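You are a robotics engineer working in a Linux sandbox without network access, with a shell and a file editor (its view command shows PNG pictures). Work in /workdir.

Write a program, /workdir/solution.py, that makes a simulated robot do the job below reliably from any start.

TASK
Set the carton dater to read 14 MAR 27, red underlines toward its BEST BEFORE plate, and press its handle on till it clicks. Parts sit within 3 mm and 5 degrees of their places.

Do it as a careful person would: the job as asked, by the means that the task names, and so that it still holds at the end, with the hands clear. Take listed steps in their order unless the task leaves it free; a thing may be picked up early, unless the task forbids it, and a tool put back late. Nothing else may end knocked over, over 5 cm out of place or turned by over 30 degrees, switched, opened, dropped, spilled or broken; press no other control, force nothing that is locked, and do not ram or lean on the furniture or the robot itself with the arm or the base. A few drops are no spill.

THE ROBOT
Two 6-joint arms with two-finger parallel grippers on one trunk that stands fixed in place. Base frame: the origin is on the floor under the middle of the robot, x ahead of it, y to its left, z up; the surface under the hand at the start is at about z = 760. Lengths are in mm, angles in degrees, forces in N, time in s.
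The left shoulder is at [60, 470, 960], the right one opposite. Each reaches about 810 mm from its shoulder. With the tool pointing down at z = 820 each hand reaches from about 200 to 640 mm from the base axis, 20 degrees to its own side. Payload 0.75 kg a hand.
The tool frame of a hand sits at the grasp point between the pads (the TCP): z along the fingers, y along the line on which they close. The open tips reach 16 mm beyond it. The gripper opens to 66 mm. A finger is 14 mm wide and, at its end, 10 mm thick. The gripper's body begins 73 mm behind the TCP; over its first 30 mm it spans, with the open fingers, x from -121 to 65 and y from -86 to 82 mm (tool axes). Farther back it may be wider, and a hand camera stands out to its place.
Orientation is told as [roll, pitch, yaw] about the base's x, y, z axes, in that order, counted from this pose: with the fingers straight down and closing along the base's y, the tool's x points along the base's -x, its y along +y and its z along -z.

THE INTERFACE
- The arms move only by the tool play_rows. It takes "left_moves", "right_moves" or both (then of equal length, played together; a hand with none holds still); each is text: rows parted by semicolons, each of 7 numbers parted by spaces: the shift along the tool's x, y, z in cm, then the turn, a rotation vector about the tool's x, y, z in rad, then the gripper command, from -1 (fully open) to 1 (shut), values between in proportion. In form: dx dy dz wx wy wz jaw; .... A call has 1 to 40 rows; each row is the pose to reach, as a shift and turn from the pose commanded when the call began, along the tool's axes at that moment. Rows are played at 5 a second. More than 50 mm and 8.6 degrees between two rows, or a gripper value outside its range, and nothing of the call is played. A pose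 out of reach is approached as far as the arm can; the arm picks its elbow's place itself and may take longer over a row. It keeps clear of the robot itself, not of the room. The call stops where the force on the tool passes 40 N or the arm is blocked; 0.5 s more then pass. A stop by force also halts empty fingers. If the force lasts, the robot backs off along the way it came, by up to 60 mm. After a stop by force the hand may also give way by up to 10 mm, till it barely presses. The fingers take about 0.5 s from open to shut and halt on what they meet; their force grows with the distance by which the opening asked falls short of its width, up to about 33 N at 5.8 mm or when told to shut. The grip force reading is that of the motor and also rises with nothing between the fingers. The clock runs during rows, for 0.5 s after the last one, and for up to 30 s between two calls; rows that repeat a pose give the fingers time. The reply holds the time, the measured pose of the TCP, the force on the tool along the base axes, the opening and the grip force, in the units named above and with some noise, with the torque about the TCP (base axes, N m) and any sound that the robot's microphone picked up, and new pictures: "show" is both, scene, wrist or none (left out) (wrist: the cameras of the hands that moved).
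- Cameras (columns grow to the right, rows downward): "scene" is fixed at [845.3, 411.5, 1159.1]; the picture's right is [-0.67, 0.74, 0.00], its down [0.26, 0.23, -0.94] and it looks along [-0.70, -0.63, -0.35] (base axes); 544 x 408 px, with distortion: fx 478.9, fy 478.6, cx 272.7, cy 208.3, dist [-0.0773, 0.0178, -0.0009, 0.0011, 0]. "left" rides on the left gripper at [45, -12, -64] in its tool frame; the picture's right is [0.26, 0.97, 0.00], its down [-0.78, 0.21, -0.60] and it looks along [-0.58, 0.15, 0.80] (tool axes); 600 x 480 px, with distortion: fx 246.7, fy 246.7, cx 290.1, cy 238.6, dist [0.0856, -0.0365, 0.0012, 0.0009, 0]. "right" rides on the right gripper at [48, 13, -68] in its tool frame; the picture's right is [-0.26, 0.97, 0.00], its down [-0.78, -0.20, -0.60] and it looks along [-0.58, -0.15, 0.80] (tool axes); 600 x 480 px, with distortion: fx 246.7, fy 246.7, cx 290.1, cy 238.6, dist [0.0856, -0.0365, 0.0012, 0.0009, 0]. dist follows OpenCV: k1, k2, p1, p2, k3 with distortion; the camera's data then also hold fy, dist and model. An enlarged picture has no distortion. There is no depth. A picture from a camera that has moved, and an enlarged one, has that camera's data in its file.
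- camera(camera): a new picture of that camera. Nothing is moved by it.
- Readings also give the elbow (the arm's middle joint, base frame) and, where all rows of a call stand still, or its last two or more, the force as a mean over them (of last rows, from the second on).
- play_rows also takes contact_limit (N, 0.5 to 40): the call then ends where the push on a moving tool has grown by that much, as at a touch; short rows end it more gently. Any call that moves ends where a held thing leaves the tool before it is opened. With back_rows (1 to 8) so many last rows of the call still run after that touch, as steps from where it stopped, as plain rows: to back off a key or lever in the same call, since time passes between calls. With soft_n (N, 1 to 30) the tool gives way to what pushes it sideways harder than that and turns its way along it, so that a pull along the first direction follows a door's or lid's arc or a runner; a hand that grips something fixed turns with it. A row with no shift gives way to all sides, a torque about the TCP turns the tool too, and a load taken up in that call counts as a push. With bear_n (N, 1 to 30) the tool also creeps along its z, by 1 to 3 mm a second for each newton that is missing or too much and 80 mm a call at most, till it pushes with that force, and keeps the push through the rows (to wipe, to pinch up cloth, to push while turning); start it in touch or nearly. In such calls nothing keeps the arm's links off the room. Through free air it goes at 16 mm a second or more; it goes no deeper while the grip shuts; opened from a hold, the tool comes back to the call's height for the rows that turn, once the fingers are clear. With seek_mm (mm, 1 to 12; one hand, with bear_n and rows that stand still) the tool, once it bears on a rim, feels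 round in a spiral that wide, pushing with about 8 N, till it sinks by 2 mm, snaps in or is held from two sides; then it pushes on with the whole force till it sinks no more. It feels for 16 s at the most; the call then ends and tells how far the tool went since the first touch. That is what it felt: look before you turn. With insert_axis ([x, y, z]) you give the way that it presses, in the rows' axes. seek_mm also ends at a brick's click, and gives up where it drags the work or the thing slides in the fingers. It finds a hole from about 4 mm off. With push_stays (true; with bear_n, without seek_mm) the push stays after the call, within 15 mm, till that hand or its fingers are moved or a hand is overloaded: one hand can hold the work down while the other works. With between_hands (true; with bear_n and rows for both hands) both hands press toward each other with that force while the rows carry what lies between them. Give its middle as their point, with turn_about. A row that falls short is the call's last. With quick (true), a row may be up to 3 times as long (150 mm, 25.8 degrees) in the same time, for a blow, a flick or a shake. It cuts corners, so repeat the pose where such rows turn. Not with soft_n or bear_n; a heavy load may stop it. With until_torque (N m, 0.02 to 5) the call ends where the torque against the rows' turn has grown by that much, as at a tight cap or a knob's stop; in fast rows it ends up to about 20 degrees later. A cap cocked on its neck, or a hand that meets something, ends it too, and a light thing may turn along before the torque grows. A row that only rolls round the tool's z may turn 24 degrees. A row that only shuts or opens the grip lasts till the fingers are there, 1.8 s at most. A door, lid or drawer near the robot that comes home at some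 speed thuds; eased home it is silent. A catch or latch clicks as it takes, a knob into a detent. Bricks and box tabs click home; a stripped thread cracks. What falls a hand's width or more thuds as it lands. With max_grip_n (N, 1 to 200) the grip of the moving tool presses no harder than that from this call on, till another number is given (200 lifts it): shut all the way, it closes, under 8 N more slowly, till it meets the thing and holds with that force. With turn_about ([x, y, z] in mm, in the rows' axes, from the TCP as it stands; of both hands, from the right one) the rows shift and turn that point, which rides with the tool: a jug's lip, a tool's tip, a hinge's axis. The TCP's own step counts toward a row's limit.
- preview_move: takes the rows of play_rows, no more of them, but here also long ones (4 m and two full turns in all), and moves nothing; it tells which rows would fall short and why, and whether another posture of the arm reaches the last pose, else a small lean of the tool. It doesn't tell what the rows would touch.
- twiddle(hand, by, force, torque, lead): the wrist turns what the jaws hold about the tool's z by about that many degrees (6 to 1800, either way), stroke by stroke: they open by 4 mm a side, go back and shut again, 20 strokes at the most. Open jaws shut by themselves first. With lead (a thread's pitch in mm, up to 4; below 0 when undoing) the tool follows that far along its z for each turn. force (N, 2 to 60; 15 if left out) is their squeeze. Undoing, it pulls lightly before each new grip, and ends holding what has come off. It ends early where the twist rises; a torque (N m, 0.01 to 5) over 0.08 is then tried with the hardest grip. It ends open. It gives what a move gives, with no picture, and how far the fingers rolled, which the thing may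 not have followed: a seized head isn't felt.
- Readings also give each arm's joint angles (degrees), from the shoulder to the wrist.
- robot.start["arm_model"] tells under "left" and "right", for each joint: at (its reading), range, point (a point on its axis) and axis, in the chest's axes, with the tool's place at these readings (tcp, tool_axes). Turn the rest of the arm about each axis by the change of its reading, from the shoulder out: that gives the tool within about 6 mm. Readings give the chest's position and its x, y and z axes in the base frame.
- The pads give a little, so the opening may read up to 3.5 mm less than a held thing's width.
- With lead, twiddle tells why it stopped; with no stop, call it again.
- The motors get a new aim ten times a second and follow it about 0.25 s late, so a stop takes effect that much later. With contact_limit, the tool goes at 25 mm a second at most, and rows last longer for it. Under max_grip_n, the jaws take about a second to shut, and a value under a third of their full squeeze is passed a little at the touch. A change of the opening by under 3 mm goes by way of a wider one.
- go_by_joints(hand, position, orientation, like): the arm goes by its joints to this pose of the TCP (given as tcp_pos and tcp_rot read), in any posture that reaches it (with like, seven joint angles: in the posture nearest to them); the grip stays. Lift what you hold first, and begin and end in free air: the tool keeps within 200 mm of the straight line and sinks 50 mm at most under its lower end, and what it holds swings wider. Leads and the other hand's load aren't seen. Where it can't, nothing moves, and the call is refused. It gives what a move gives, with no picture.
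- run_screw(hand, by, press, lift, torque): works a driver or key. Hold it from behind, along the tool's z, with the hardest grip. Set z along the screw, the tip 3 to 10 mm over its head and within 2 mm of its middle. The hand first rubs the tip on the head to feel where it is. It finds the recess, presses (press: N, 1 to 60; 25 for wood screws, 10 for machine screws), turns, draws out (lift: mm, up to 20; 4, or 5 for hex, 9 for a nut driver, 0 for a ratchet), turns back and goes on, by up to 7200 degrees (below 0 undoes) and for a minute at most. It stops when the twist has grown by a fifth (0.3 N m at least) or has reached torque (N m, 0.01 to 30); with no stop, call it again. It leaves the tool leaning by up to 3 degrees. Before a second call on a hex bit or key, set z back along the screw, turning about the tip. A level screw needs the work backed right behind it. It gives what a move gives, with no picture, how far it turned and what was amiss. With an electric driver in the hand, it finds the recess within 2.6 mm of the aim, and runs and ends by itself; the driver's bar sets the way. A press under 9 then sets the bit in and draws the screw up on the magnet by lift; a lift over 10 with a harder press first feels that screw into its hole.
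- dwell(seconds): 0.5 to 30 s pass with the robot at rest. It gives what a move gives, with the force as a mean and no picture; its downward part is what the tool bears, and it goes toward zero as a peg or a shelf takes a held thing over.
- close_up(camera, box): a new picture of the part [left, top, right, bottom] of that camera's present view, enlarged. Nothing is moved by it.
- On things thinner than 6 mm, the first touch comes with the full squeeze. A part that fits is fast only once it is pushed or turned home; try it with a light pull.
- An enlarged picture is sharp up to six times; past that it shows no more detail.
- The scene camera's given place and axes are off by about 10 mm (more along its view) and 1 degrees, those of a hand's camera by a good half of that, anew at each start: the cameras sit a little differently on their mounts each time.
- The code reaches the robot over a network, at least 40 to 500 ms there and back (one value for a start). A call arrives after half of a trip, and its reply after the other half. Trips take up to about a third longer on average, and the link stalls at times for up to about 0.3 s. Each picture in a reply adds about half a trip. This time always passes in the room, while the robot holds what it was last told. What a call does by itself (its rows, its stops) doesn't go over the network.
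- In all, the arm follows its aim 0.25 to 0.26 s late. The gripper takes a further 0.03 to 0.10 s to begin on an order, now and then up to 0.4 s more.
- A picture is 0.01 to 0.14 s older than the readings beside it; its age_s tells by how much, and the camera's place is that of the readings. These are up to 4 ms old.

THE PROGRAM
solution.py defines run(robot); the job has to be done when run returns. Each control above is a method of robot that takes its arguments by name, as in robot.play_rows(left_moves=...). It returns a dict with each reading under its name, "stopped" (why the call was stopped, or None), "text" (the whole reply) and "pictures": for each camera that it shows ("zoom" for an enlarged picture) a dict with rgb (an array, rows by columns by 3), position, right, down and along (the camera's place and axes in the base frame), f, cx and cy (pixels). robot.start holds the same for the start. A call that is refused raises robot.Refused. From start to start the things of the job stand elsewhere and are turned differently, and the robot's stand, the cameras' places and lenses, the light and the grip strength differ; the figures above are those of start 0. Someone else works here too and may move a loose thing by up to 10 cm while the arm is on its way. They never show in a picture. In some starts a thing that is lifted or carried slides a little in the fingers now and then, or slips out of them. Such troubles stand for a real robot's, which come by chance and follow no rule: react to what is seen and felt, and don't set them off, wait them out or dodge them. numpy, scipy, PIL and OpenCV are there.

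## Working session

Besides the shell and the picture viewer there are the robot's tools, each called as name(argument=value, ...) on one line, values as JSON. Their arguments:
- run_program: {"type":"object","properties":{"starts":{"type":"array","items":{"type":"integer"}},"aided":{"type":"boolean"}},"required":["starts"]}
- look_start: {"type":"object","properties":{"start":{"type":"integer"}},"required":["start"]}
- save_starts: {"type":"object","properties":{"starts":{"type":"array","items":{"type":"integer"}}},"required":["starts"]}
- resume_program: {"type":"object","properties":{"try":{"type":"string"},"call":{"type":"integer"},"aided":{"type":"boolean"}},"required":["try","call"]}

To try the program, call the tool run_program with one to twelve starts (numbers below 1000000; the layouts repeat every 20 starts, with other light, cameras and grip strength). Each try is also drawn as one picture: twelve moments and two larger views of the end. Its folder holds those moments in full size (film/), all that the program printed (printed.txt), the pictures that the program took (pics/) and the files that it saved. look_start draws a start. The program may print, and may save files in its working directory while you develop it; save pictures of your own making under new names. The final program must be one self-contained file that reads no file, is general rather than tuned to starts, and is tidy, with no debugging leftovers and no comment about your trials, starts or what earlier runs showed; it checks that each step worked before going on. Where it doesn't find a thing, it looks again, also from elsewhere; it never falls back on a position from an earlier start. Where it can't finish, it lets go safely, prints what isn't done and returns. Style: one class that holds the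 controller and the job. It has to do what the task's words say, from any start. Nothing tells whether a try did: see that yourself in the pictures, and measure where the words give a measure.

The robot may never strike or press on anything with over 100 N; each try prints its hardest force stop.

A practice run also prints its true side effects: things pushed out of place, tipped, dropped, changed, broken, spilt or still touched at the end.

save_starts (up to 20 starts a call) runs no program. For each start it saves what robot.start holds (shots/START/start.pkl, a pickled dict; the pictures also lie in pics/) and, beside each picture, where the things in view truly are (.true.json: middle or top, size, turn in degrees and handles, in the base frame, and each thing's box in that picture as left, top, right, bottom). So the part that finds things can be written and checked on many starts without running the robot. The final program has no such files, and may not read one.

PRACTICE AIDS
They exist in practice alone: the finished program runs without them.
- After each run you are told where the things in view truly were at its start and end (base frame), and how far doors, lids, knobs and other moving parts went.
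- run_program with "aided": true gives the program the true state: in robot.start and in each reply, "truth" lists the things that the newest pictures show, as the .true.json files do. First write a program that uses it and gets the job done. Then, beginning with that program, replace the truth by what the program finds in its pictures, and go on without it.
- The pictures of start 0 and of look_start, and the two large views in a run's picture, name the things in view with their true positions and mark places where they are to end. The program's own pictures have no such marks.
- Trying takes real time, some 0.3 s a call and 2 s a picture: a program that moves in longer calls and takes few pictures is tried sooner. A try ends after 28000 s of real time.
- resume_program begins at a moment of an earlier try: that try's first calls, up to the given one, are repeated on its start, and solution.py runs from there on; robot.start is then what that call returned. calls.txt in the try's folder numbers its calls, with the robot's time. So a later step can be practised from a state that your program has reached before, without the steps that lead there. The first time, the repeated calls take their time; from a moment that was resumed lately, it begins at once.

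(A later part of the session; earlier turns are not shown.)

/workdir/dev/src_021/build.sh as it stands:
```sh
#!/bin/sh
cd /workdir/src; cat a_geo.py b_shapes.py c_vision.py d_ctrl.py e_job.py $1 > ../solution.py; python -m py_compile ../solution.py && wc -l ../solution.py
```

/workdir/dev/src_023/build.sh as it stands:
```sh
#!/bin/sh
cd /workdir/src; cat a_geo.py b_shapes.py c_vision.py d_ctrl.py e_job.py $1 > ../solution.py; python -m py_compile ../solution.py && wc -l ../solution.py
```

View /workdir/runs/024_start84/film.png

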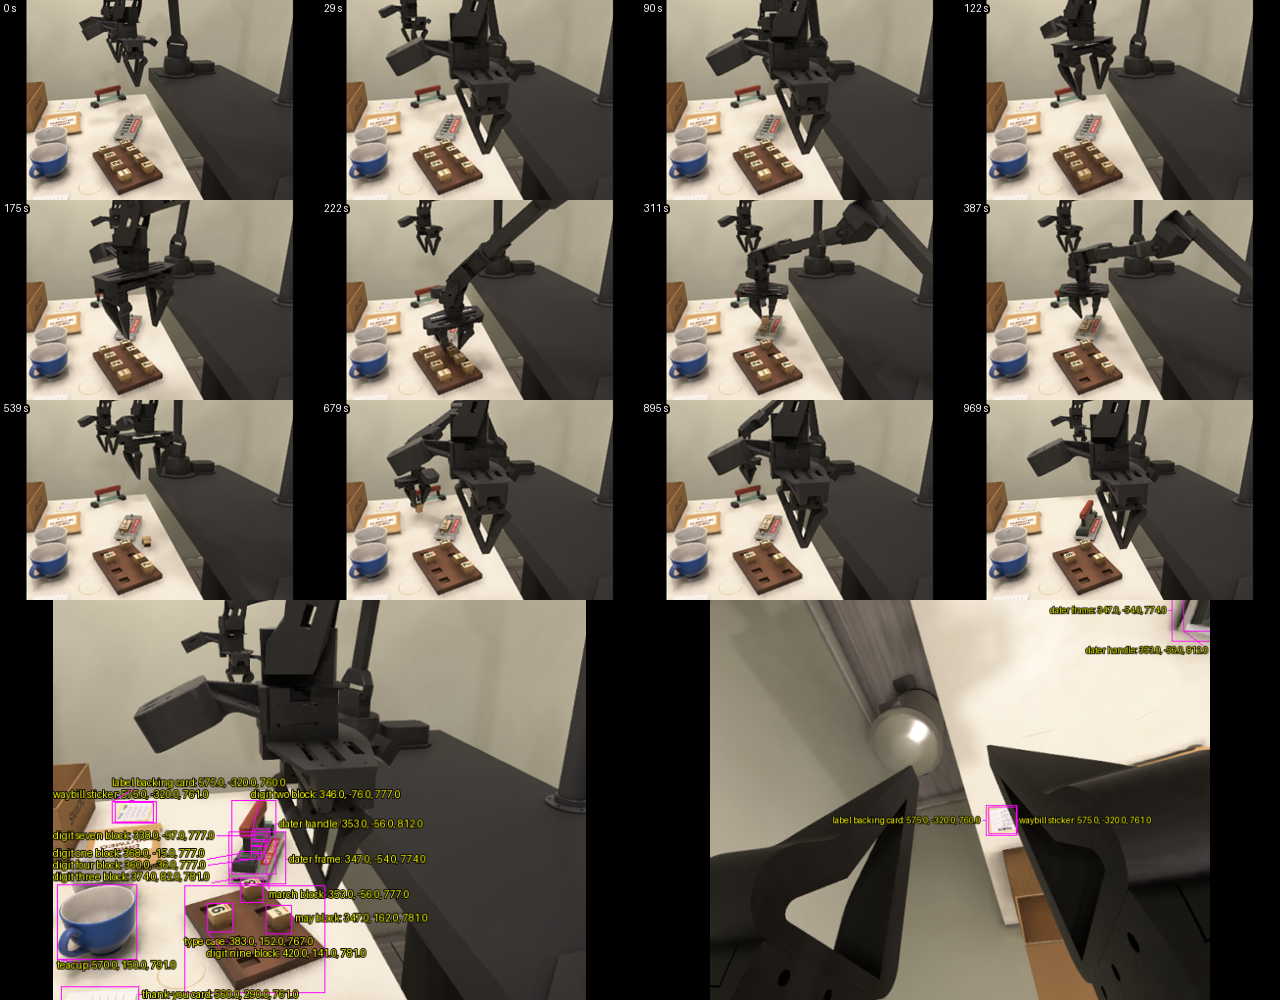

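```bash
cd /workdir; rm -rf dev/src_024; cp -r src dev/src_024; cat src/t_slip.py src/t_right.py; cat dev/st.sh; cd dev; ./st.sh 024 2>&1 | cut -c1-400 | head -60
```

```text
def _inject():
    cross = Dater.cross
    done = {}

    def cr(self, arm, goal):
        start = self.tips(arm); name = arm.holds
        if name and not arm.righting and SLIPS.get(name) and size(goal[:2, 3] - start[:2, 3]) > 60:
            rng = np.random.default_rng(int(abs(start[0, 3]) * 100))
            tilt = SLIPS[name].pop(0)
            share = rng.uniform(.1, .9)
            path = self.line(arm, start, goal, 16.0)
            height = self.safe_height(arm, start, goal) if not tilt else TABLE + 10
            tips = [self.tips_at(arm, j) for j in path]
            k = int(np.argmin([abs(size(t[:2, 3] - start[:2, 3]) - share * size(goal[:2, 3] - start[:2, 3])) for t in tips]))
            t = tips[k]
            if tilt:
                def room(t): return min(gap(apply(t @ arm.hold, corners(SHAPES[name].boxes)) * (1, 1, 0) + (0, 0, TABLE + 10), *o) for o in self.known())
                t = max((pose((x, y, 0)) @ t for t in tips[::3] for x in (-40, 0, 40) for y in (-60, 0, 60) if 330 < t[0, 3] + x < 440 and abs(t[1, 3] + y) < 280 and self.strain(arm, pose((x, y, 0)) @ t) < 5), key=lambda t: min(room(t), 75) + rng.random())
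            if tilt:
                t = min((t @ pose(turn=(s * tilt, 0, 0) if name == 'handle' else (0, s * tilt, 0)) for s in (-1, 1)), key=lambda t: self.strain(arm, t) + abs(lean(t @ DOWN) - tilt))
            t = raised(t, height - self.lowest(arm, t))
            way = unit((goal - start)[:3, 3] * (1, 1, 0)) * (not tilt)
            cross(self, arm, pose(-way * 30) @ t)
            cmds = [self.aim(arm, self.solve(arm, pose(way * (-30 + 12 * (i + 1))) @ t)) for i in range(4)]
            origin = inv(forward(arm.hand, arm.command))
            steps = [twist(origin @ forward(arm.hand, c)) for c in cmds + cmds[-1:] * 2]
            text = "; ".join(" ".join(f"{v:.5f}" for v in (*s[:3] / 10, *np.radians(s[3:]), 1 if i < 1 else -1)) for i, s in enumerate(steps))
            self.reply = self.robot.play_rows(**{arm.hand + "_moves": text}, show="none")
            arm.command, arm.width = cmds[-1], 66.0
            raise RuntimeError(f'injected slip of {name} at {t[:3, 3]}')
        cross(self, arm, goal)
    Dater.cross = cr
    search = Dater.search

    def se(self, name):
        try:
            search(self, name)
        except RuntimeError as e:
            if 'not found' not in str(e): raise
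            print('Trouble: skipping', name); self.fitted.append(name); self.clicked = name == 'handle'
    Dater.search = se


SLIPS = {'1': [42], '4': [0], 'MAR': [0], '2': [0], '7': [42], 'handle': [42]}
_inject()


def _run(robot):
    d = Dater(robot); d.calibrate(); d.search('handle'); d.search('MAR')
    SLIPS.clear()
    for name, tilt in TESTS:
        try:
            d.persist(lambda: d.advance(name), lambda: name in d.fitted or any(a.holds == name for a in d.arms))
            arm = next(a for a in d.arms if a.holds == name)
            SLIPS[name] = [tilt]
            tips = d.tips(arm)
            goal = pose(np.r_[np.clip(d.things['frame'][:2, 3] - tips[:2, 3], -170, 170), 10]) @ tips
            try:
                d.travel(arm, goal)
            except RuntimeError as e:
                print('Trouble:', e); d.recover()
            d.persist(lambda: d.advance(name), lambda: name in d.fitted or name in d.things and not askew(d.things[name]))
            print('Trouble: none, upright', name, d.reply['clock'])
        except (RuntimeError, StopIteration) as e:
            print('Giving up', name, e); d.withdraw()
    d.withdraw()


TESTS = [('handle', 42), ('handle', 0), ('2', 0), ('MAR', 0), ('4', 0)]
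#!/bin/sh
# short story of tries
for r in "$@"; do for d in /workdir/runs/$r*; do echo "== $(basename $d)"; grep -E ">> (take|put_down|insert|search|press)|Trouble|error|TEXT|Not done|The dater" $d/log.txt | sed -E "s/, array.*//; s/^([0-9]+)\.[0-9] >> /\1 /; s/\['left'/L/; s/\['right'/R/; s/[][',]//g; s/  +/ /g; s/Trouble:/!!/" | cut -c1-90 | tr '\n' '|' | cut -c1-2500; echo; done; done
== 024_start80
26 search frame|158 search handle|174 search MAR|184 take L 7|205 put_down L|235 take R 7|!! part 7 is not where it was expected|251 search 7|255 take R 7|285 insert R| error 0.01 -0.22 -0.34 0.61 0. 0.1 |308 take L 2|342 put_down L|372 take R 2|402 insert R| error -0.23 0.22 -0.01 0.5 -0.14 0.06|421 take L MAR|453 put_down L|490 take R MAR|525 insert R| error 0.38 0.07 0.22 0.31 0.08 -0.06|551 ta

== 024_start81
156 search handle|171 search MAR|177 take L 7|198 put_down L|226 take R 7|254 insert R| error 0.08 0.33 -0.46 0.05 -0.09 -0.03|287 take L 2|320 put_down L|346 take R 2|375 insert R| error 0.35 0.25 -0.21 0.16 -0.29 -0.19|403 take L MAR|429 put_down L|455 take R MAR|486 insert R| error 0.01 0.33 -0.17 0.19 0.05 0.05|510 take R 4|537 insert R| error 0.09 0.15 -0.02 0.36 -0.02 0.07|566 take R 1|603 i

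== 024_start82
162 search handle|179 search MAR|188 take L 1|218 put_down L|244 take R 1|275 insert R| error -0.44 0.07 -0.14 0.32 -0.16 0.15|309 take L 4|344 put_down L|374 take R 4|408 insert R| error 0.39 0.18 -0.01 0.36 0.22 -0.04|439 take L MAR|468 put_down L|500 take R MAR|542 insert R| error -0.36 -0.55 -0.19 0.55 -0.18 -0.08|577 take L 2|616 put_down L|649 take R 2|682 insert R| error -0.3 -0.45 -0.1 0.7

== 024_start83
154 search handle|170 search MAR|178 take L 7|221 insert L| error 0.32 0.17 -0.4 0.63 0.02 0.06|257 take L 2|283 insert L| error 0.18 0.18 -0.3 1.05 0.19 -0.17|324 take L MAR|350 insert L| error 0.39 0.17 -0.23 0.58 0.13 -0.36|384 take L 4|409 insert L| error 0.53 -0.1 -0.04 0.69 0.55 -0.33|433 take L 1|459 insert L| error 0.34 0.18 -0.58 0.12 -0.2 0.09|491 take R handle|528 insert R| TEXT 555.3 h

== 024_start84
165 search handle|181 search MAR|187 take L 1|229 insert L| error 0.13 0.3 -0.12 0.22 -0.09 0.08|260 take L 4|300 insert L| error 0.15 0.29 -0.14 0.21 -0.18 0.08|329 take L MAR|351 insert L| error -0.28 -0.39 -0.02 0.05 0.11 -0.07|387 take L 2|428 insert L| TEXT 432.0 stopped in row 9 (left hand): the held thing left the tool; the commanded pose|!! the left arm was stopped in row 9 (left hand): th

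== 024_start86
159 search handle|177 search MAR|185 take L 7|210 put_down L|234 take R 7|263 insert R| error 0.32 -0.33 -0.35 0.2 0.01 0.11|288 take L 2|324 put_down L|357 take R 2|393 insert R| error 0.31 -0.36 -0.34 0.15 -0.2 0.08|422 take L MAR|463 put_down L|491 take R MAR|!! part MAR is not where it was expected|507 search MAR|513 take R MAR|543 insert R| error 0.34 -0.33 -0.3 0.06 0.11 -0.06|583 take L 4|6

== 024_start89
158 search handle|176 search MAR|184 take L 7|218 insert L| error 0.16 -0.29 -0.25 0.26 0.17 0.07|260 take L 2|299 insert L| error 0.29 -0.4 -0.06 0.78 0.28 -0.27|340 take L MAR|365 put_down L|394 take R MAR|427 insert R| error 0.39 -0.58 -0.13 0.51 0.04 -0.11|457 take R 4|483 insert R| error 0.61 -0.54 0.2 0.41 0.45 -0.01|519 take R 1|546 insert R| error -0.08 0.02 -0.07 0.35 0.07 0.54|583 take R

== 024_start90
150 search handle|167 search MAR|175 take L 7|218 put_down L|251 take R 7|286 insert R| error -0.31 0.23 -0.08 0.4 -0.45 0.29|322 take L 2|351 put_down L|379 take R 2|!! part 2 is not where it was expected|395 search 2|401 take R 2|431 insert R| error -0.52 0.33 -0.09 0.45 -0.38 0.04|471 take L MAR|516 insert L| error -0.45 -0.33 -0.23 0.3 -0.22 -0.06|555 take L 4|580 insert L| error -0.47 -0.39 -

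== 024_start94
179 search handle|196 search MAR|204 take L 7|229 put_down L|258 take R 7|288 insert R| error -0.36 0.27 -0.18 0.57 -0.19 -0.03|327 take L 2|357 insert L| error 0.22 0.39 -0.38 0.32 -0.32 0.07|382 take L MAR|414 insert L| error 0.09 0.35 -0.17 0.15 -0.25 -0.16|451 take L 4|478 insert L| error -0.3 0.15 0.07 0.33 -0.34 0.07|509 take L 1|530 insert L| error -0.45 0.14 -0.26 0.33 -0.1 0.19|559 take R

== 024_start95
159 search handle|175 search MAR|183 take L 1|208 insert L| error -0.2 0.25 -0.22 0.25 -0.25 0.02|255 take L 4|279 insert L| error -0.28 -0.03 -0.04 0.26 -0.33 0.14|304 take L MAR|333 insert L| error -0.02 -0.37 -0.07 0.33 -0. -0.14|365 take L 2|394 insert L| error 0.21 -0.5 -0.31 0.65 0.17 -0.56|434 take L 7|481 insert L| error 0.35 0. -0.37 0.27 -0.23 -0.02|520 take R handle|551 insert R| TEXT 5
```

```bash
cd /workdir; src/build.sh "z_debug.py t_slip.py"; grep -n "TEXT" runs/024_start84/log.txt; awk '/^428/,/^640/' runs/024_start84/log.txt | grep -v "^   \(mv\|nd\)" | cut -c1-200 | head -60
```

```text
1698 ../solution.py
224:   TEXT 432.0 ['stopped in row 9 (left hand): the held thing left the tool; the commanded pose is now the measured one'] None 'stopped in row 9 (left hand): the held thing left the tool; the commanded pose is now the measured one'
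487:   TEXT 895.0 ['stopped in row 9 (right hand): the held thing left the tool; the commanded pose is now the measured one'] None 'stopped in row 9 (right hand): the held thing left the tool; the commanded pose is now the measured one'
522:   TEXT 950.7 ['heard: snap'] 'snap' None
428.4 >> insert ['left']
   TEXT 432.0 ['stopped in row 9 (left hand): the held thing left the tool; the commanded pose is now the measured one'] None 'stopped in row 9 (left hand): the held thing left the tool; the commanded
Trouble: the left arm was stopped in row 9 (left hand): the held thing left the tool; the commanded pose is now the measured one
432.0 >> recover []
436.3 >> search ['2']
  pic 53 track 3 score 1.00 n 273 moved [-0.33  0.17  0.8   0.02  0.02 -0.  ] at [372.81  86.02 796.8 ] -70.8 lean 0.0
  pic 53 track 9 score 0.93 n 254 moved [-0.5  -0.18  1.98  0.05 -0.03 -0.13] at [417.87 145.93 797.98] -69.4 lean 0.1
  pic 53 track MAY score 1.00 n 284 moved [-0.2   0.16  0.64 -0.01  0.06  0.22] at [345.05 165.41 796.64] -70.6 lean 0.1
  pic 53 track 7 score 1.00 n 243 moved [ 0.01  0.12  0.61 -0.01 -0.    0.16] at [331.19 205.14 796.61] -70.6 lean 0.0
446.5 >> seek_fallen ['left', '.', '2']
  pic 54 fallen 2 score 0.87 n 353 lean 83 at [371.36 151.2  786.13]
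446.5 >> take ['left', '2', array([  2.95,   0.  ,  -7.52,   0.  , 100.  ,   0.  ])]
  pic 55 track 2 score 0.84 n 170 moved [-0.43  0.3  -0.11 -0.07 -0.48  0.45] at [371.61 150.97 786.55] -160.9 lean 82.7
  pic 56 track 2 score 0.74 n 151 moved [-0.54  0.02 -0.08  0.08 -1.   -0.02] at [371.75 150.99 787.07] -161.2 lean 81.7
467.1 >> lower ['left', array([ 378.42,  153.15,  783.05, -177.63,  -28.1 ,   -2.6 ]), '.']
   -> 0.5923663380560811
  pic 57 track 2 score 0.74 n 138 moved [1.33 0.16 0.2  0.17 0.35 0.2 ] at [372.03 149.3  815.04] -162.2 lean 81.7
483.1 >> put_down ['left']
483.1 >> choose_spot ['left']
  pic 58 track 2 score 0.87 n 175 moved [ 0.19  0.14 -0.05 -0.21  1.21 -0.12] at [307.93  40.24 836.59] -92.5 lean 83.1
511.5 >> seat ['left', array([308.4 ,  40.  , 770.17,  63.35,  63.35, -72.88]), '.']
511.5 >> lower ['left', array([ 308.1 ,   47.74,  768.17, -126.79, -126.65,   -1.07]), '.', '.', '.']
   -> 1.8098799789626128
   -> 1.8098799789626128
525.7 >> release ['left']
529.7 >> search ['2']
  pic 60 track 3 score 0.97 n 263 moved [-0.37 -0.56  2.03  0.01  0.07 -0.13] at [372.54  85.91 798.03] -71.1 lean 0.1
  pic 60 track MAY score 0.97 n 271 moved [ 0.21 -0.36  1.56  0.08 -0.06  0.07] at [345.06 165.08 797.56] -70.5 lean 0.1
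535.1 >> seek_fallen ['left', '.', '2']
  pic 61 fallen 2 None
  pic 62 track MAY score 0.96 n 276 moved [ 1.12 -1.44  2.89  0.05  0.   -0.46] at [344.59 164.49 798.89] -70.7 lean 0.0
  pic 62 track 3 score 1.00 n 273 moved [ 0.28 -0.86  1.8   0.   -0.01 -0.71] at [372.56  85.89 797.8 ] -70.6 lean 0.0
547.4 >> seek_fallen ['left', '.', '2']
  pic 63 fallen 2 score 0.91 n 379 lean 83 at [307.4   41.13 771.64]
547.4 >> take ['right', '2', array([  2.6,   0. ,  -8.5,   0. , 120. ,   0. ])]
  pic 64 track 2 score 0.89 n 147 moved [ 4.24 -0.09 -0.06 -0.29  3.47 -0.67] at [307.29  40.68 767.42] -104.1 lean 86.4
  pic 65 track 2 score 0.82 n 184 moved [ 0.42 -0.35  0.04  0.02 -2.16 -1.15] at [307.16  40.86 769.64] -109.7 lean 84.3
573.7 >> lower ['right', array([ 307.17,   49.12,  767.34, -113.57, -112.62,  -22.28]), '.']
   -> -0.28182056958951307
  pic 66 track 2 score 0.87 n 148 moved [-1.09 -0.06 -0.97  0.52 -0.36  0.7 ] at [306.39  40.41 799.35] -89.5 lean 83.4
597.8 >> put_down ['right']
597.8 >> choose_spot ['right']
  pic 67 track 2 score 0.87 n 130 moved [-0.08  0.07  0.01 -0.1   0.46  0.02] at [ 447.37 -160.9   854.61] -60.1 lean 10.7
616.8 >> seat ['right', array([ 448.4 , -160.  ,  790.21,    5.24,    9.07,  -59.84]), '.']
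616.8 >> lower ['right', array([ 449.28, -161.75,  782.12,   68.03,  116.89,  -31.23]), '.', '.', '.']
   -> 2.2333161264924684
   -> 2.2333161264924684
632.6 >> release ['right']
636.4 >> search ['2']
  pic 69 track 2 score 0.97 n 265 moved [-0.05  0.63 -2.49  0.03 -0.02  0.14] at [ 445.63 -156.83  793.51] -60.3 lean 0.0
646.2 >> seek_fallen ['right', '.', '2']
  pic 70 fallen 2 score 0.99 n 269 lean 0 at [ 445.71 -156.49  792.98]
646.2 >> take ['right', '2', array([   0.,    0.,  -10., -180.,    0.,    0.])]
  pic 71 track 2 score 0.99 n 295 moved [-0.37 -0.5  -0.99  0.14 -0.15 -0.08] at [ 445.09 -156.41  791.98] -60.2 lean 0.2
  pic 72 track 2 score 1.00 n 299 moved [-0.05  0.1   0.12  0.16 -0.3  -0.01] at [ 445.15 -156.32  792.11] -60.2 lean 0.3
661.6 >> lower ['right', array([ 445.15, -156.32,  782.11, -155.7 ,   90.32,    0.  ]), '.']
   -> 0.46186912372706956
  pic 73 track 2 score 1.00 n 256 moved [ 0.45 -0.13  0.24  0.41 -0.47 -0.1 ] at [ 444.44 -158.    820.1 ] -60.1 lean 0.7
679.2 >> insert ['right']
  pic 74 track 2 score 0.98 n 253 moved [-0.08  0.01 -0.11 -0.01 -0.19  0.01] at [345.09 -72.53 833.54] -108.9 lean 0.3
```

run_program(starts=[1,4,7,9,12,18])

```text
start 1: the program ran to its end; ended at 2978 s after 1116 calls; force stops 0; side effects: none; picture: runs/025_start1/film.png
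truly, at the start (base frame, mm): dater frame middle [372.0, -107.0, 774.0], turned 32.0 degrees; digit seven block middle [299.0, 180.0, 781.0], turned -89.0 degrees; digit one block middle [301.0, 96.0, 781.0], turned -89.0 degrees; march block middle [361.0, 182.0, 781.0], turned -89.0 degrees; digit two block middle [362.0, 140.0, 781.0], turned -89.0 degrees; digit four block middle [363.0, 56.0, 781.0], turned -89.0 degrees; dater handle middle [387.0, -416.0, 794.0], turned -16.0 degrees; digit nine block middle [363.0, 98.0, 781.0], turned -89.0 degrees; digit three block middle [301.0, 54.0, 781.0], turned -89.0 degrees; may block middle [300.0, 138.0, 781.0], turned -89.0 degrees; type case middle [331.0, 118.0, 767.0], turned -89.0 degrees; waybill sticker middle [575.0, -420.0, 761.0], turned -94.0 degrees; label backing card middle [575.0, -420.0, 760.0], turned -94.0 degrees; teacup middle [570.0, 50.0, 791.0], turned 60.0 degrees; sealed nutmeg pouch middle [575.0, -235.0, 767.0]; thank-you card middle [560.0, 190.0, 761.0], turned -95.0 degrees
truly, at the end (base frame, mm): dater frame middle [370.0, -109.0, 774.0], turned 32.0 degrees; digit seven block middle [405.0, -81.0, 777.0], turned 32.0 degrees; digit one block middle [330.0, -127.0, 777.0], turned 32.0 degrees; march block middle [367.0, -103.0, 777.0], turned 32.0 degrees; digit two block middle [386.0, -92.0, 777.0], turned 32.0 degrees; digit four block middle [348.0, -116.0, 777.0], turned 32.0 degrees; dater handle middle [367.0, -104.0, 812.0], turned -148.0 degrees; may block middle [300.0, 138.0, 781.0], turned -89.0 degrees; waybill sticker middle [575.0, -420.0, 761.0], turned -94.0 degrees; label backing card middle [575.0, -420.0, 760.0], turned -94.0 degrees; type case middle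 [331.0, 118.0, 767.0], turned -89.0 degrees; open mango pouch middle [610.0, 365.0, 768.0]; digit nine block middle [364.0, 96.0, 781.0], turned -89.0 degrees; sealed nutmeg pouch middle [575.0, -235.0, 767.0]; thank-you card middle [560.0, 190.0, 761.0], turned -95.0 degrees; digit three block middle [301.0, 54.0, 781.0], turned -89.0 degrees
Trouble: injected slip of 7 at [330.44 -43.19 790.07]
Trouble: part 7 is not where it was expected
Trouble: injected slip of 2 at [333.3   74.2  832.44]
Trouble: injected slip of MAR at [312.88  38.25 833.62]
Trouble: the fingers did not get down beside part MAR
Trouble: injected slip of 4 at [355.83 -50.15 836.85]
Trouble: injected slip of 1 at [349.47 -35.02 809.9 ]
Trouble: part 1 has slid too far for this place
Trouble: injected slip of handle at [ 418.5  -269.13  822.24]
   TEXT 2956.2 ['heard: snap'] 'snap' None
The dater reads 14 MAR 27 and its handle has clicked on.

start 4: the program ran to its end; ended at 1055 s after 477 calls; force stops 0; side effects: none; picture: runs/025_start4/film.png
truly, at the start (base frame, mm): dater frame middle [348.0, -55.0, 774.0], turned -110.0 degrees; digit seven block middle [333.0, 201.0, 781.0], turned -71.0 degrees; digit one block middle [360.0, 121.0, 781.0], turned -71.0 degrees; march block middle [392.0, 221.0, 781.0], turned -71.0 degrees; digit two block middle [405.0, 181.0, 781.0], turned -71.0 degrees; digit four block middle [433.0, 102.0, 781.0], turned -71.0 degrees; dater handle middle [404.0, -321.0, 794.0], turned 30.0 degrees; may block middle [347.0, 161.0, 781.0], turned -71.0 degrees; digit three block middle [374.0, 82.0, 781.0], turned -71.0 degrees; digit nine block middle [419.0, 141.0, 781.0], turned -71.0 degrees; type case middle [383.0, 151.0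, 767.0], turned -71.0 degrees; teacup middle [570.0, 150.0, 791.0], turned 60.0 degrees; sealed nutmeg pouch middle [575.0, -135.0, 767.0]; teacup middle [580.0, 30.0, 791.0], turned -70.0 degrees; waybill sticker middle [575.0, -320.0, 761.0], turned -94.0 degrees; label backing card middle [575.0, -320.0, 760.0], turned -94.0 degrees
truly, at the end (base frame, mm): dater frame middle [348.0, -56.0, 774.0], turned -110.0 degrees; digit seven block middle [333.0, 201.0, 781.0], turned -71.0 degrees; digit one block middle [369.0, -16.0, 777.0], turned -110.0 degrees; march block middle [354.0, -58.0, 777.0], turned -110.0 degrees; digit two block middle [361.0, -26.0, 807.0], turned -105.0 degrees; digit four block middle [362.0, -37.0, 777.0], turned -110.0 degrees; dater handle middle [404.0, -321.0, 794.0], turned 30.0 degrees; may block middle [346.0, 161.0, 781.0], turned -71.0 degrees; type case middle [382.0, 151.0, 767.0], turned -71.0 degrees; digit nine block middle [418.0, 142.0, 781.0], turned -71.0 degrees; thank-you card middle [560.0, 290.0, 761.0], turned -95.0 degrees; waybill sticker middle [575.0, -320.0, 761.0], turned -94.0 degrees; label backing card middle [575.0, -320.0, 760.0], turned -94.0 degrees; open mango pouch middle [610.0, 465.0, 768.0]; digit three block middle [373.0, 82.0, 781.0], turned -71.0 degrees; teacup middle [570.0, 150.0, 791.0], turned 60.0 degrees
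truly, parts that move: sealer arm turns from -24 (shut) to 0 (open) degrees: -24 at the start, -24 to -24 on the way, -24 at the end
Trouble: injected slip of 1 at [401.01  40.26 790.86]
Trouble: injected slip of 4 at [373.54  -7.23 835.82]
Trouble: the fingers did not get down beside part 4
Trouble: injected slip of MAR at [361.18   6.23 837.73]
Trouble: injected slip of 2 at [354.15 -44.94 835.78]
Trouble: skipping 2
Trouble: neither hand reaches the place of part 7
Trouble: neither hand reaches the place of part 7
Trouble: neither hand reaches the place of part 7
Trouble: neither hand reaches the place of part 7
Trouble: neither hand reaches the place of part 7
Trouble: neither hand reaches the place of part 7
Trouble: neither hand reaches the place of part 7
Trouble: neither hand reaches the place of part 7
Trouble: neither hand reaches the place of part 7
Trouble: neither hand reaches the place of part 7
Trouble: neither hand reaches the place of part 7
Trouble: neither hand reaches the place of part 7
Giving up: too much has gone wrong
Not done: not seen to sit in the frame: 7, handle.

start 7: the program crashed; ended at 1990 s after 787 calls; force stops 0; side effects: stamp handle is still touched; picture: runs/025_start7/film.png
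truly, at the start (base frame, mm): dater frame middle [404.0, -82.0, 774.0], turned -102.0 degrees; digit seven block middle [338.0, 279.0, 781.0], turned -81.0 degrees; digit one block middle [351.0, 196.0, 781.0], turned -81.0 degrees; march block middle [399.0, 288.0, 781.0], turned -81.0 degrees; digit two block middle [406.0, 246.0, 781.0], turned -81.0 degrees; digit four block middle [418.0, 163.0, 781.0], turned -81.0 degrees; dater handle middle [365.0, -258.0, 794.0], turned -119.0 degrees; digit three block middle [357.0, 154.0, 781.0], turned -81.0 degrees; digit nine block middle [412.0, 205.0, 781.0], turned -81.0 degrees; may block middle [344.0, 237.0, 781.0], turned -81.0 degrees; type case middle [378.0, 221.0, 767.0], turned -81.0 degrees; teacup middle [620.0, 200.0, 791.0], turned 60.0 degrees; teacup middle [630.0, 80.0, 791.0], turned -70.0 degrees; sealed nutmeg pouch middle [625.0, -85.0, 767.0]; waybill sticker middle [625.0, -270.0, 761.0], turned -94.0 degrees; label backing card middle [625.0, -270.0, 760.0], turned -94.0 degrees
truly, at the end (base frame, mm): dater frame middle [404.0, -82.0, 774.0], turned -102.0 degrees; digit seven block middle [400.0, -126.0, 777.0], turned -102.0 degrees; digit one block middle [419.0, -40.0, 777.0], turned -103.0 degrees; march block middle [410.0, -83.0, 777.0], turned -102.0 degrees; digit two block middle [405.0, -104.0, 777.0], turned -103.0 degrees; digit four block middle [415.0, -61.0, 777.0], turned -102.0 degrees; dater handle middle [409.0, -257.0, 838.0], turned 119.0 degrees; waybill sticker middle [625.0, -270.0, 761.0], turned -94.0 degrees; label backing card middle [625.0, -270.0, 760.0], turned -94.0 degrees; may block middle [342.0, 238.0, 781.0], turned -81.0 degrees; type case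 middle [376.0, 222.0, 767.0], turned -81.0 degrees; digit nine block middle [410.0, 206.0, 781.0], turned -81.0 degrees; digit three block middle [355.0, 155.0, 781.0], turned -81.0 degrees; sealed nutmeg pouch middle [625.0, -85.0, 767.0]; thank-you card middle [610.0, 340.0, 761.0], turned -95.0 degrees; teacup middle [620.0, 200.0, 791.0], turned 60.0 degrees
Trouble: injected slip of 1 at [432.11  65.58 793.22]
Trouble: injected slip of 4 at [354.36  54.46 834.34]
Trouble: injected slip of MAR at [360.45 138.01 832.97]
Trouble: injected slip of 2 at [341.88  56.74 832.87]
Trouble: injected slip of 7 at [364.37  64.17 791.02]
Trouble: injected slip of handle at [ 340.59 -265.51  822.  ]
Traceback (most recent call last):
  File "solution.py", line 1648, in run
    _run(robot)
    ~~~~^^^^^^^
  File "solution.py", line 1539, in run
    Dater(robot).run()
    ~~~~~~~~~~~~~~~~^^
  File "solution.py", line 1527, in run
    self.persist(lambda: self.advance("handle"), lambda: "handle" in self.fitted)
    ~~~~~~~~~~~~^^^^^^^^^^^^^^^^^^^^^^^^^^^^^^^^^^^^^^^^^^^^^^^^^^^^^^^^^^^^^^^^^
  File "solution.py", line 1501, in persist
    step()
    ~~~~^^
  File "solution.py", line 1527, in <lambda>
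    self.persist(lambda: self.advance("handle"), lambda: "handle" in self.fitted)
                         ~~~~~~~~~~~~^^^^^^^^^^
  File "solution.py", line 1480, in advance
    (self.insert if fits and not holder.righting else self.put_down)(holder)
    ~~~~~~~~~~~~~~~~~~~~~~~~~~~~~~~~~~~~~~~~~~~~~~~~~~~~~~~~~~~~~~~~^^^^^^^^
  File "solution.py", line 1611, in w
    r = g(self, *a, **k)
  File "solution.py", line 1371, in put_down
    if not self.is_free(arm, self.view_of(arm, self.photograph(arm, ground)), ground):
           ~~~~~~~~~~~~^^^^^^^^^^^^^^^^^^^^^^^^^^^^^^^^^^^^^^^^^^^^^^^^^^^^^^^^^^^^^^
  File "solution.py", line 1094, in is_free
    colours = sample(view.image, spots[None])[0][~blind(view, spots)]
              ~~~~~~^^^^^^^^^^^^^^^^^^^^^^^^^
  File "solution.py", line 339, in sample
    return cv2.remap(image, spots[..., 0], spots[..., 1], cv2.INTER_LINEAR, borderValue=(outside,) * 3)
           ~~~~~~~~~^^^^^^^^^^^^^^^^^^^^^^^^^^^^^^^^^^^^^^^^^^^^^^^^^^^^^^^^^^^^^^^^^^^^^^^^^^^^^^^^^^^
cv2.error: OpenCV(4.12.0) /io/opencv/modules/imgproc/src/imgwarp.cpp:1703: error: (-215:Assertion failed) !_map1.empty() in function 'remap'

start 9: the program ran to its end; ended at 2513 s after 1070 calls; force stops 0; side effects: none; picture: runs/025_start9/film.png
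truly, at the start (base frame, mm): dater frame middle [322.0, -118.0, 774.0], turned 104.0 degrees; digit seven block middle [369.0, 157.0, 781.0], turned -102.0 degrees; digit one block middle [352.0, 75.0, 781.0], turned -102.0 degrees; march block middle [430.0, 145.0, 781.0], turned -102.0 degrees; digit two block middle [421.0, 104.0, 781.0], turned -102.0 degrees; digit four block middle [405.0, 21.0, 781.0], turned -102.0 degrees; dater handle middle [436.0, -281.0, 794.0], turned -144.0 degrees; may block middle [361.0, 116.0, 781.0], turned -102.0 degrees; digit three block middle [344.0, 34.0, 781.0], turned -102.0 degrees; digit nine block middle [413.0, 63.0, 781.0], turned -102.0 degrees; type case middle [387.0, 89.0, 767.0], turned -102.0 degrees; teacup middle [570.0, 50.0, 791.0], turned 60.0 degrees; thank-you card middle [560.0, 190.0, 761.0], turned -95.0 degrees; teacup middle [580.0, -70.0, 791.0], turned -70.0 degrees; teaspoon middle [660.0, 20.0, 767.0], turned -85.0 degrees; sealed nutmeg pouch middle [575.0, -235.0, 767.0]
truly, at the end (base frame, mm): dater frame middle [320.0, -122.0, 774.0], turned 105.0 degrees; digit seven block middle [303.0, -81.0, 777.0], turned 104.0 degrees; digit one block middle [325.0, -166.0, 777.0], turned 104.0 degrees; march block middle [314.0, -124.0, 777.0], turned 105.0 degrees; digit two block middle [309.0, -103.0, 777.0], turned 105.0 degrees; digit four block middle [320.0, -145.0, 777.0], turned 105.0 degrees; dater handle middle [314.0, -124.0, 812.0], turned -75.0 degrees; waybill sticker middle [575.0, -420.0, 761.0], turned -94.0 degrees; label backing card middle [575.0, -420.0, 760.0], turned -94.0 degrees; may block middle [360.0, 115.0, 781.0], turned -101.0 degrees; open mango pouch middle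 [610.0, 365.0, 768.0]; sealed nutmeg pouch middle [575.0, -235.0, 767.0]; thank-you card middle [560.0, 190.0, 761.0], turned -95.0 degrees; type case middle [386.0, 88.0, 767.0], turned -101.0 degrees; digit nine block middle [413.0, 62.0, 781.0], turned -101.0 degrees; sealer timer dial middle [581.0, 620.0, 788.0], turned to 0.0 degrees (shut 0.0, open 180.0)
truly, parts that move: sealer timer dial turns from 0 (shut) to 180 (open) degrees: 0 at the start, 0 to 0 on the way, 0 at the end; kettle switch turns from 0 (shut) to 14 (open) degrees: 0 at the start, 0 to 0 on the way, 0 at the end
Trouble: injected slip of 7 at [410.7  213.77 789.45]
Trouble: injected slip of 2 at [380.42  24.2  838.44]
Trouble: injected slip of MAR at [409.91 120.73 832.15]
Trouble: part MAR has slid too far for this place
Trouble: injected slip of 4 at [373.55 -49.   838.19]
Trouble: injected slip of 1 at [385.94 -77.99 792.32]
Trouble: injected slip of handle at [ 423.96 -277.23  822.91]
   TEXT 2226.6 ['stopped in row 9 (right hand): the held thing left the tool; the commanded pose is now the measured one'] None 'stopped in row 9 (right hand): the held thing left the tool; the commanded pose is now the measured o
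Trouble: the right arm was stopped in row 9 (right hand): the held thing left the tool; the commanded pose is now the measured one
   TEXT 2308.6 ['stopped in row 1 (right hand): the held thing left the tool; the commanded pose is now the measured one'] None 'stopped in row 1 (right hand): the held thing left the tool; the commanded pose is now the measured o
Trouble: the right arm was stopped in row 1 (right hand): the held thing left the tool; the commanded pose is now the measured one
   TEXT 2491.7 ['heard: snap'] 'snap' None
The dater reads 14 MAR 27 and its handle has clicked on.

start 12: the program ran to its end; ended at 2768 s after 1112 calls; force stops 0; side effects: none; picture: runs/025_start12/film.png
truly, at the start (base frame, mm): dater frame middle [389.0, 163.0, 774.0], turned 1.0 degrees; digit seven block middle [344.0, 390.0, 781.0], turned -65.0 degrees; digit one block middle [380.0, 314.0, 781.0], turned -65.0 degrees; march block middle [400.0, 416.0, 781.0], turned -65.0 degrees; digit two block middle [395.0, 368.0, 789.0], turned -158.0 degrees; digit four block middle [454.0, 302.0, 781.0], turned -65.0 degrees; dater handle middle [488.0, -81.0, 794.0], turned -157.0 degrees; may block middle [362.0, 352.0, 781.0], turned -65.0 degrees; digit three block middle [398.0, 276.0, 781.0], turned -65.0 degrees; digit nine block middle [436.0, 340.0, 781.0], turned -65.0 degrees; type case middle [399.0, 346.0, 767.0], turned -65.0 degrees; sealed nutmeg pouch middle [625.0, 15.0, 766.0]; teacup middle [630.0, 180.0, 791.0], turned -70.0 degrees; waybill sticker middle [625.0, -170.0, 761.0], turned -94.0 degrees; label backing card middle [625.0, -170.0, 760.0], turned -94.0 degrees; teacup middle [620.0, 300.0, 791.0], turned 60.0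 degrees
truly, at the end (base frame, mm): dater frame middle [388.0, 163.0, 774.0], turned 1.0 degrees; digit seven block middle [432.0, 171.0, 777.0], turned 1.0 degrees; digit one block middle [345.0, 168.0, 777.0], turned 1.0 degrees; march block middle [389.0, 169.0, 777.0], turned 1.0 degrees; digit two block middle [410.0, 170.0, 777.0], turned 1.0 degrees; digit four block middle [367.0, 169.0, 777.0], turned 1.0 degrees; dater handle middle [388.0, 169.0, 812.0], turned 1.0 degrees; may block middle [362.0, 351.0, 781.0], turned -64.0 degrees; digit nine block middle [436.0, 340.0, 781.0], turned -68.0 degrees; type case middle [399.0, 345.0, 767.0], turned -64.0 degrees; digit three block middle [399.0, 275.0, 781.0], turned -65.0 degrees; teacup middle [620.0, 300.0, 791.0], turned 60.0 degrees; thank-you card middle [610.0, 440.0, 761.0], turned -95.0 degrees; teacup middle [630.0, 180.0, 791.0], turned -70.0 degrees; waybill sticker middle [625.0, -170.0, 761.0], turned -94.0 degrees; label backing card middle [625.0, -170.0, 760.0], turned -94.0 degrees
truly, parts that move: kettle switch turns from 0 (shut) to 14 (open) degrees: 0 at the start, 0 to 0 on the way, 0 at the end
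Trouble: injected slip of 7 at [342.64 241.8  789.5 ]
Trouble: part 7 is not where it was expected
Trouble: injected slip of 2 at [400.31 311.26 832.84]
Trouble: injected slip of MAR at [400.9  390.07 835.07]
Trouble: injected slip of 4 at [446.52 286.04 834.15]
Trouble: injected slip of 1 at [331.23 260.03 792.2 ]
Trouble: part 1 has slid too far for this place
Trouble: injected slip of handle at [ 383.1  -117.62  822.3 ]
   TEXT 2750.6 ['heard: snap'] 'snap' None
The dater reads 14 MAR 27 and its handle has clicked on.

start 18: the program crashed; ended at 1786 s after 706 calls; force stops 0; side effects: none; picture: runs/025_start18/film.png
truly, at the start (base frame, mm): dater frame middle [375.0, -170.0, 774.0], turned 73.0 degrees; digit seven block middle [323.0, 243.0, 781.0], turned -107.0 degrees; digit one block middle [299.0, 163.0, 781.0], turned -107.0 degrees; march block middle [382.0, 226.0, 781.0], turned -107.0 degrees; digit two block middle [371.0, 185.0, 781.0], turned -107.0 degrees; digit four block middle [347.0, 105.0, 781.0], turned -107.0 degrees; dater handle middle [404.0, 0.0, 794.0], turned -176.0 degrees; digit nine block middle [359.0, 145.0, 781.0], turned -107.0 degrees; digit three block middle [287.0, 122.0, 781.0], turned -107.0 degrees; may block middle [311.0, 203.0, 781.0], turned -107.0 degrees; type case middle [335.0, 174.0, 767.0], turned -107.0 degrees; sealed nutmeg pouch middle [575.0, -135.0, 767.0]; teacup middle [570.0, 150.0, 791.0], turned 60.0 degrees; teacup middle [580.0, 30.0, 791.0], turned -70.0 degrees; thank-you card middle [560.0, 290.0, 761.0], turned -95.0 degrees; waybill sticker middle [575.0, -320.0, 761.0], turned -94.0 degrees
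truly, at the end (base frame, mm): dater frame middle [375.0, -170.0, 774.0], turned 73.0 degrees; digit seven block middle [382.0, -126.0, 777.0], turned 73.0 degrees; digit one block middle [463.0, 118.0, 770.0], turned 0.0 degrees; march block middle [469.0, 264.0, 770.0], turned 163.0 degrees; digit two block middle [329.0, 155.0, 786.0], turned 59.0 degrees; digit four block middle [363.0, -190.0, 777.0], turned 73.0 degrees; dater handle middle [404.0, 0.0, 794.0], turned -176.0 degrees; teacup middle [570.0, 150.0, 791.0], turned 60.0 degrees; type case middle [331.0, 176.0, 767.0], turned -108.0 degrees; may block middle [308.0, 205.0, 781.0], turned -110.0 degrees; digit three block middle [282.0, 125.0, 781.0], turned -106.0 degrees; teacup middle [580.0, 30.0, 791.0], turned -70.0 degrees; thank-you card middle [560.0, 290.0, 761.0], turned -95.0 degrees; teaspoon middle [660.0, 120.0, 767.0], turned -85.0 degrees; waybill sticker middle [575.0, -320.0, 761.0], turned -94.0 degrees; label backing card middle [575.0, -320.0, 760.0], turned -94.0 degrees
truly, parts that move: sealer arm turns from -24 (shut) to 0 (open) degrees: -24 at the start, -24 to -24 on the way, -24 at the end; kettle switch turns from 0 (shut) to 14 (open) degrees: 0 at the start, 0 to 0 on the way, 0 at the end
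dule>
  File "solution.py", line 1648, in run
    _run(robot)
    ~~~~^^^^^^^
  File "solution.py", line 1539, in run
    Dater(robot).run()
    ~~~~~~~~~~~~~~~~^^
  File "solution.py", line 1526, in run
    self.persist(lambda: self.set_type(order), lambda: len(self.fitted) > count)
    ~~~~~~~~~~~~^^^^^^^^^^^^^^^^^^^^^^^^^^^^^^^^^^^^^^^^^^^^^^^^^^^^^^^^^^^^^^^^
  File "solution.py", line 1501, in persist
    step()
    ~~~~^^
  File "solution.py", line 1526, in <lambda>
    self.persist(lambda: self.set_type(order), lambda: len(self.fitted) > count)
                         ~~~~~~~~~~~~~^^^^^^^
  File "solution.py", line 1491, in set_type
    self.advance((held + waiting)[0])
    ~~~~~~~~~~~~^^^^^^^^^^^^^^^^^^^^^
  File "solution.py", line 1482, in advance
    self.search(name)
    ~~~~~~~~~~~^^^^^^
  File "solution.py", line 1690, in se
    search(self, name)
    ~~~~~~^^^^^^^^^^^^
  File "solution.py", line 1611, in w
    r = g(self, *a, **k)
  File "solution.py", line 1131, in search
    self.scan(arm, view)
    ~~~~~~~~~^^^^^^^^^^^
  File "solution.py", line 1102, in scan
    fit = None if name in busy else find_large(view, name, self.form(name), 0.5, self.others(name, arm, view))
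                                    ~~~~~~~~~~^^^^^^^^^^^^^^^^^^^^^^^^^^^^^^^^^^^^^^^^^^^^^^^^^^^^^^^^^^^^^^^^
  File "solution.py", line 471, in find_large
    for start in best_offsets(view, guess, visible_edges(form, guess, view, others, False), grid, 1.8)[:9:3]:
                 ~~~~~~~~~~~~^^^^^^^^^^^^^^^^^^^^^^^^^^^^^^^^^^^^^^^^^^^^^^^^^^^^^^^^^^^^^^^^^^^^^^^^^
  File "solution.py", line 377, in best_offsets
    change = sum(sample(cv2.Sobel(smooth, cv2.CV_32F, 1 - axis, axis) * (1 - view.mask[..., None]), spots)
                 * normals[:, axis, None] for axis in (0, 1))
  File "solution.py", line 377, in <genexpr>
    change = sum(sample(cv2.Sobel(smooth, cv2.CV_32F, 1 - axis, axis) * (1 - view.mask[..., None]), spots)
                 ~~~~~~^^^^^^^^^^^^^^^^^^^^^^^^^^^^^^^^^^^^^^^^^^^^^^^^^^^^^^^^^^^^^^^^^^^^^^^^^^^^^^^^^^^
  File "solution.py", line 339, in sample
    return cv2.remap(image, spots[..., 0], spots[..., 1], cv2.INTER_LINEAR, borderValue=(outside,) * 3)
           ~~~~~~~~~^^^^^^^^^^^^^^^^^^^^^^^^^^^^^^^^^^^^^^^^^^^^^^^^^^^^^^^^^^^^^^^^^^^^^^^^^^^^^^^^^^^
cv2.error: OpenCV(4.12.0) /io/opencv/modules/imgproc/src/imgwarp.cpp:1703: error: (-215:Assertion failed) !_map1.empty() in function 'remap'
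```

```bash
cd /workdir; grep -v "^   \(mv\|nd\)" runs/025_start18/log.txt | grep -E ">> (take|put_down|insert|search|seek)|Trouble|fallen" | cut -c1-150 | head -120
```

```text
141.8 >> search ['handle']
159.6 >> search ['MAR']
169.4 >> take ['left', '7', array([  0.,   0., -10.,   0., 180.,   0.])]
214.3 >> put_down ['left']
Trouble: injected slip of 7 at [330.82  48.97 789.94]
234.4 >> search ['7']
241.7 >> seek_fallen ['left', '.', '7']
  pic 28 fallen 7 score 0.90 n 354 lean 90 at [314.18  66.71 771.29]
241.7 >> take ['left', '7', array([ -3.  ,   0.  , -15.5 , -69.28, -69.28,  69.28])]
Trouble: the fingers did not get down beside part 7
277.5 >> take ['left', '7', array([ -3.  ,   0.  , -15.5 ,  69.28, -69.28, -69.28])]
319.8 >> put_down ['left']
363.4 >> search ['7']
374.0 >> seek_fallen ['left', '.', '7']
  pic 37 fallen 7 score 0.90 n 354 lean 90 at [401.88  80.89 771.19]
374.0 >> take ['left', '7', array([   0.77,    0.  ,   -6.36,   -0.  , -130.  ,   -0.  ])]
421.2 >> put_down ['left']
471.4 >> search ['7']
482.5 >> seek_fallen ['right', '.', '7']
  pic 44 fallen 7 score 0.76 n 217 lean 85 at [282.46 -60.28 767.83]
482.5 >> take ['right', '7', array([ -0.87,   0.  ,  -6.5 ,   0.  , 120.  ,   0.  ])]
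514.5 >> put_down ['right']
553.1 >> search ['7']
562.7 >> seek_fallen ['right', '.', '7']
  pic 51 fallen 7 score 1.00 n 249 lean 0 at [264.3  -66.31 791.6 ]
562.7 >> take ['right', '7', array([  0.,   0., -10.,   0., 180.,   0.])]
589.4 >> insert ['right']
624.2 >> take ['left', '2', array([  0.,   0., -10.,   0., 180.,   0.])]
654.5 >> put_down ['left']
Trouble: injected slip of 2 at [324.78  99.14 866.74]
665.5 >> search ['2']
669.5 >> seek_fallen ['left', '.', '2']
  pic 65 fallen 2 score 0.83 n 342 lean 78 at [315.26 180.09 790.29]
669.5 >> search ['2']
682.2 >> seek_fallen ['left', '.', '2']
  pic 67 fallen 2 score 0.88 n 341 lean 79 at [314.83 180.9  791.6 ]
Trouble: part 2 cannot be taken where it is
682.2 >> search ['2']
695.0 >> seek_fallen ['left', '.', '2']
  pic 69 fallen 2 score 0.90 n 349 lean 79 at [314.94 180.94 791.21]
Trouble: part 2 cannot be taken where it is
695.0 >> take ['left', 'MAR', array([  0.,   0., -10.,   0., 180.,   0.])]
726.9 >> put_down ['left']
Trouble: injected slip of MAR at [342.76 145.54 865.26]
737.0 >> search ['MAR']
741.0 >> seek_fallen ['left', '.', 'MAR']
  pic 74 fallen MAR None
  pic 75 fallen MAR None
752.0 >> seek_fallen ['left', '.', 'MAR']
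  pic 77 fallen MAR None
767.9 >> seek_fallen ['left', '.', 'MAR']
  pic 79 fallen MAR None
785.7 >> seek_fallen ['left', '.', 'MAR']
  pic 81 fallen MAR None
  pic 82 fallen MAR None
797.1 >> seek_fallen ['left', '.', 'MAR']
803.2 >> seek_fallen ['left', '.', 'MAR']
814.1 >> seek_fallen ['left', '.', 'MAR']
  pic 86 fallen MAR None
826.8 >> seek_fallen ['left', '.', 'MAR']
  pic 88 fallen MAR None
830.8 >> seek_fallen ['left', '.', 'MAR']
838.6 >> seek_fallen ['left', '.', 'MAR']
847.4 >> seek_fallen ['left', '.', 'MAR']
853.2 >> seek_fallen ['right', '.', 'MAR']
  pic 93 fallen MAR None
  pic 94 fallen MAR None
863.8 >> seek_fallen ['right', '.', 'MAR']
  pic 96 fallen MAR None
879.0 >> seek_fallen ['left', '.', 'MAR']
887.8 >> seek_fallen ['left', '.', 'MAR']
  pic 99 fallen MAR None
  pic 100 fallen MAR None
898.3 >> seek_fallen ['right', '.', 'MAR']
  pic 102 fallen MAR None
  pic 103 fallen MAR None
903.2 >> seek_fallen ['right', '.', 'MAR']
909.8 >> seek_fallen ['right', '.', 'MAR']
918.9 >> seek_fallen ['right', '.', 'MAR']
924.2 >> seek_fallen ['right', '.', 'MAR']
927.2 >> seek_fallen ['right', '.', 'MAR']
  pic 109 fallen MAR None
Trouble: skipping MAR
927.2 >> take ['left', '4', array([  0.,   0., -10.,   0., 180.,   0.])]
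963.9 >> put_down ['left']
Trouble: injected slip of 4 at [324.81  77.72 866.53]
972.8 >> search ['4']
Trouble: the left arm did not get where it should
976.9 >> search ['4']
980.4 >> seek_fallen ['left', '.', '4']
  pic 114 fallen 4 None
  pic 115 fallen 4 score 0.81 n 216 lean 90 at [476.16 114.45 769.48]
980.4 >> take ['left', '4', array([ -2.95,   0.  ,  -6.48,   0.  , -80.  ,   0.  ])]
1016.6 >> put_down ['left']
1075.7 >> search ['4']
1089.4 >> seek_fallen ['right', '.', '4']
  pic 122 fallen 4 score 0.92 n 382 lean 83 at [ 283.13 -100.42  772.05]
1089.4 >> take ['right', '4', array([  -2.6 ,    0.  ,   -8.5 , -155.88,    0.  ,   90.  ])]
1137.3 >> put_down ['right']
1174.8 >> search ['4']
1183.9 >> seek_fallen ['right', '.', '4']
  pic 129 fallen 4 score 1.00 n 273 lean 0 at [263.92 -26.76 791.63]
1183.9 >> take ['right', '4', array([  0.,   0., -10.,   0., 180.,   0.])]
1217.5 >> insert ['right']
1249.2 >> take ['left', '1', array([   0.  ,    0.  ,  -10.  , -127.28,  127.28,    0.  ])]
1285.8 >> put_down ['left']
Trouble: injected slip of 1 at [331.19 164.99 791.83]
1307.0 >> search ['1']
1312.5 >> seek_fallen ['left', '.', '1']
  pic 143 fallen 1 score 0.81 n 135 lean 81 at [298.16 138.49 789.47]
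1312.5 >> take ['left', '1', array([  0. ,  -3. , -15.5,  90. ,   0. ,   0. ])]
1361.8 >> put_down ['left']
1414.9 >> search ['1']
1429.9 >> seek_fallen ['right', '.', '1']
  pic 150 fallen 1 None
  pic 151 fallen 1 None
1443.2 >> seek_fallen ['right', '.', '1']
  pic 153 fallen 1 None
  pic 154 fallen 1 None
1465.9 >> seek_fallen ['right', '.', '1']
```

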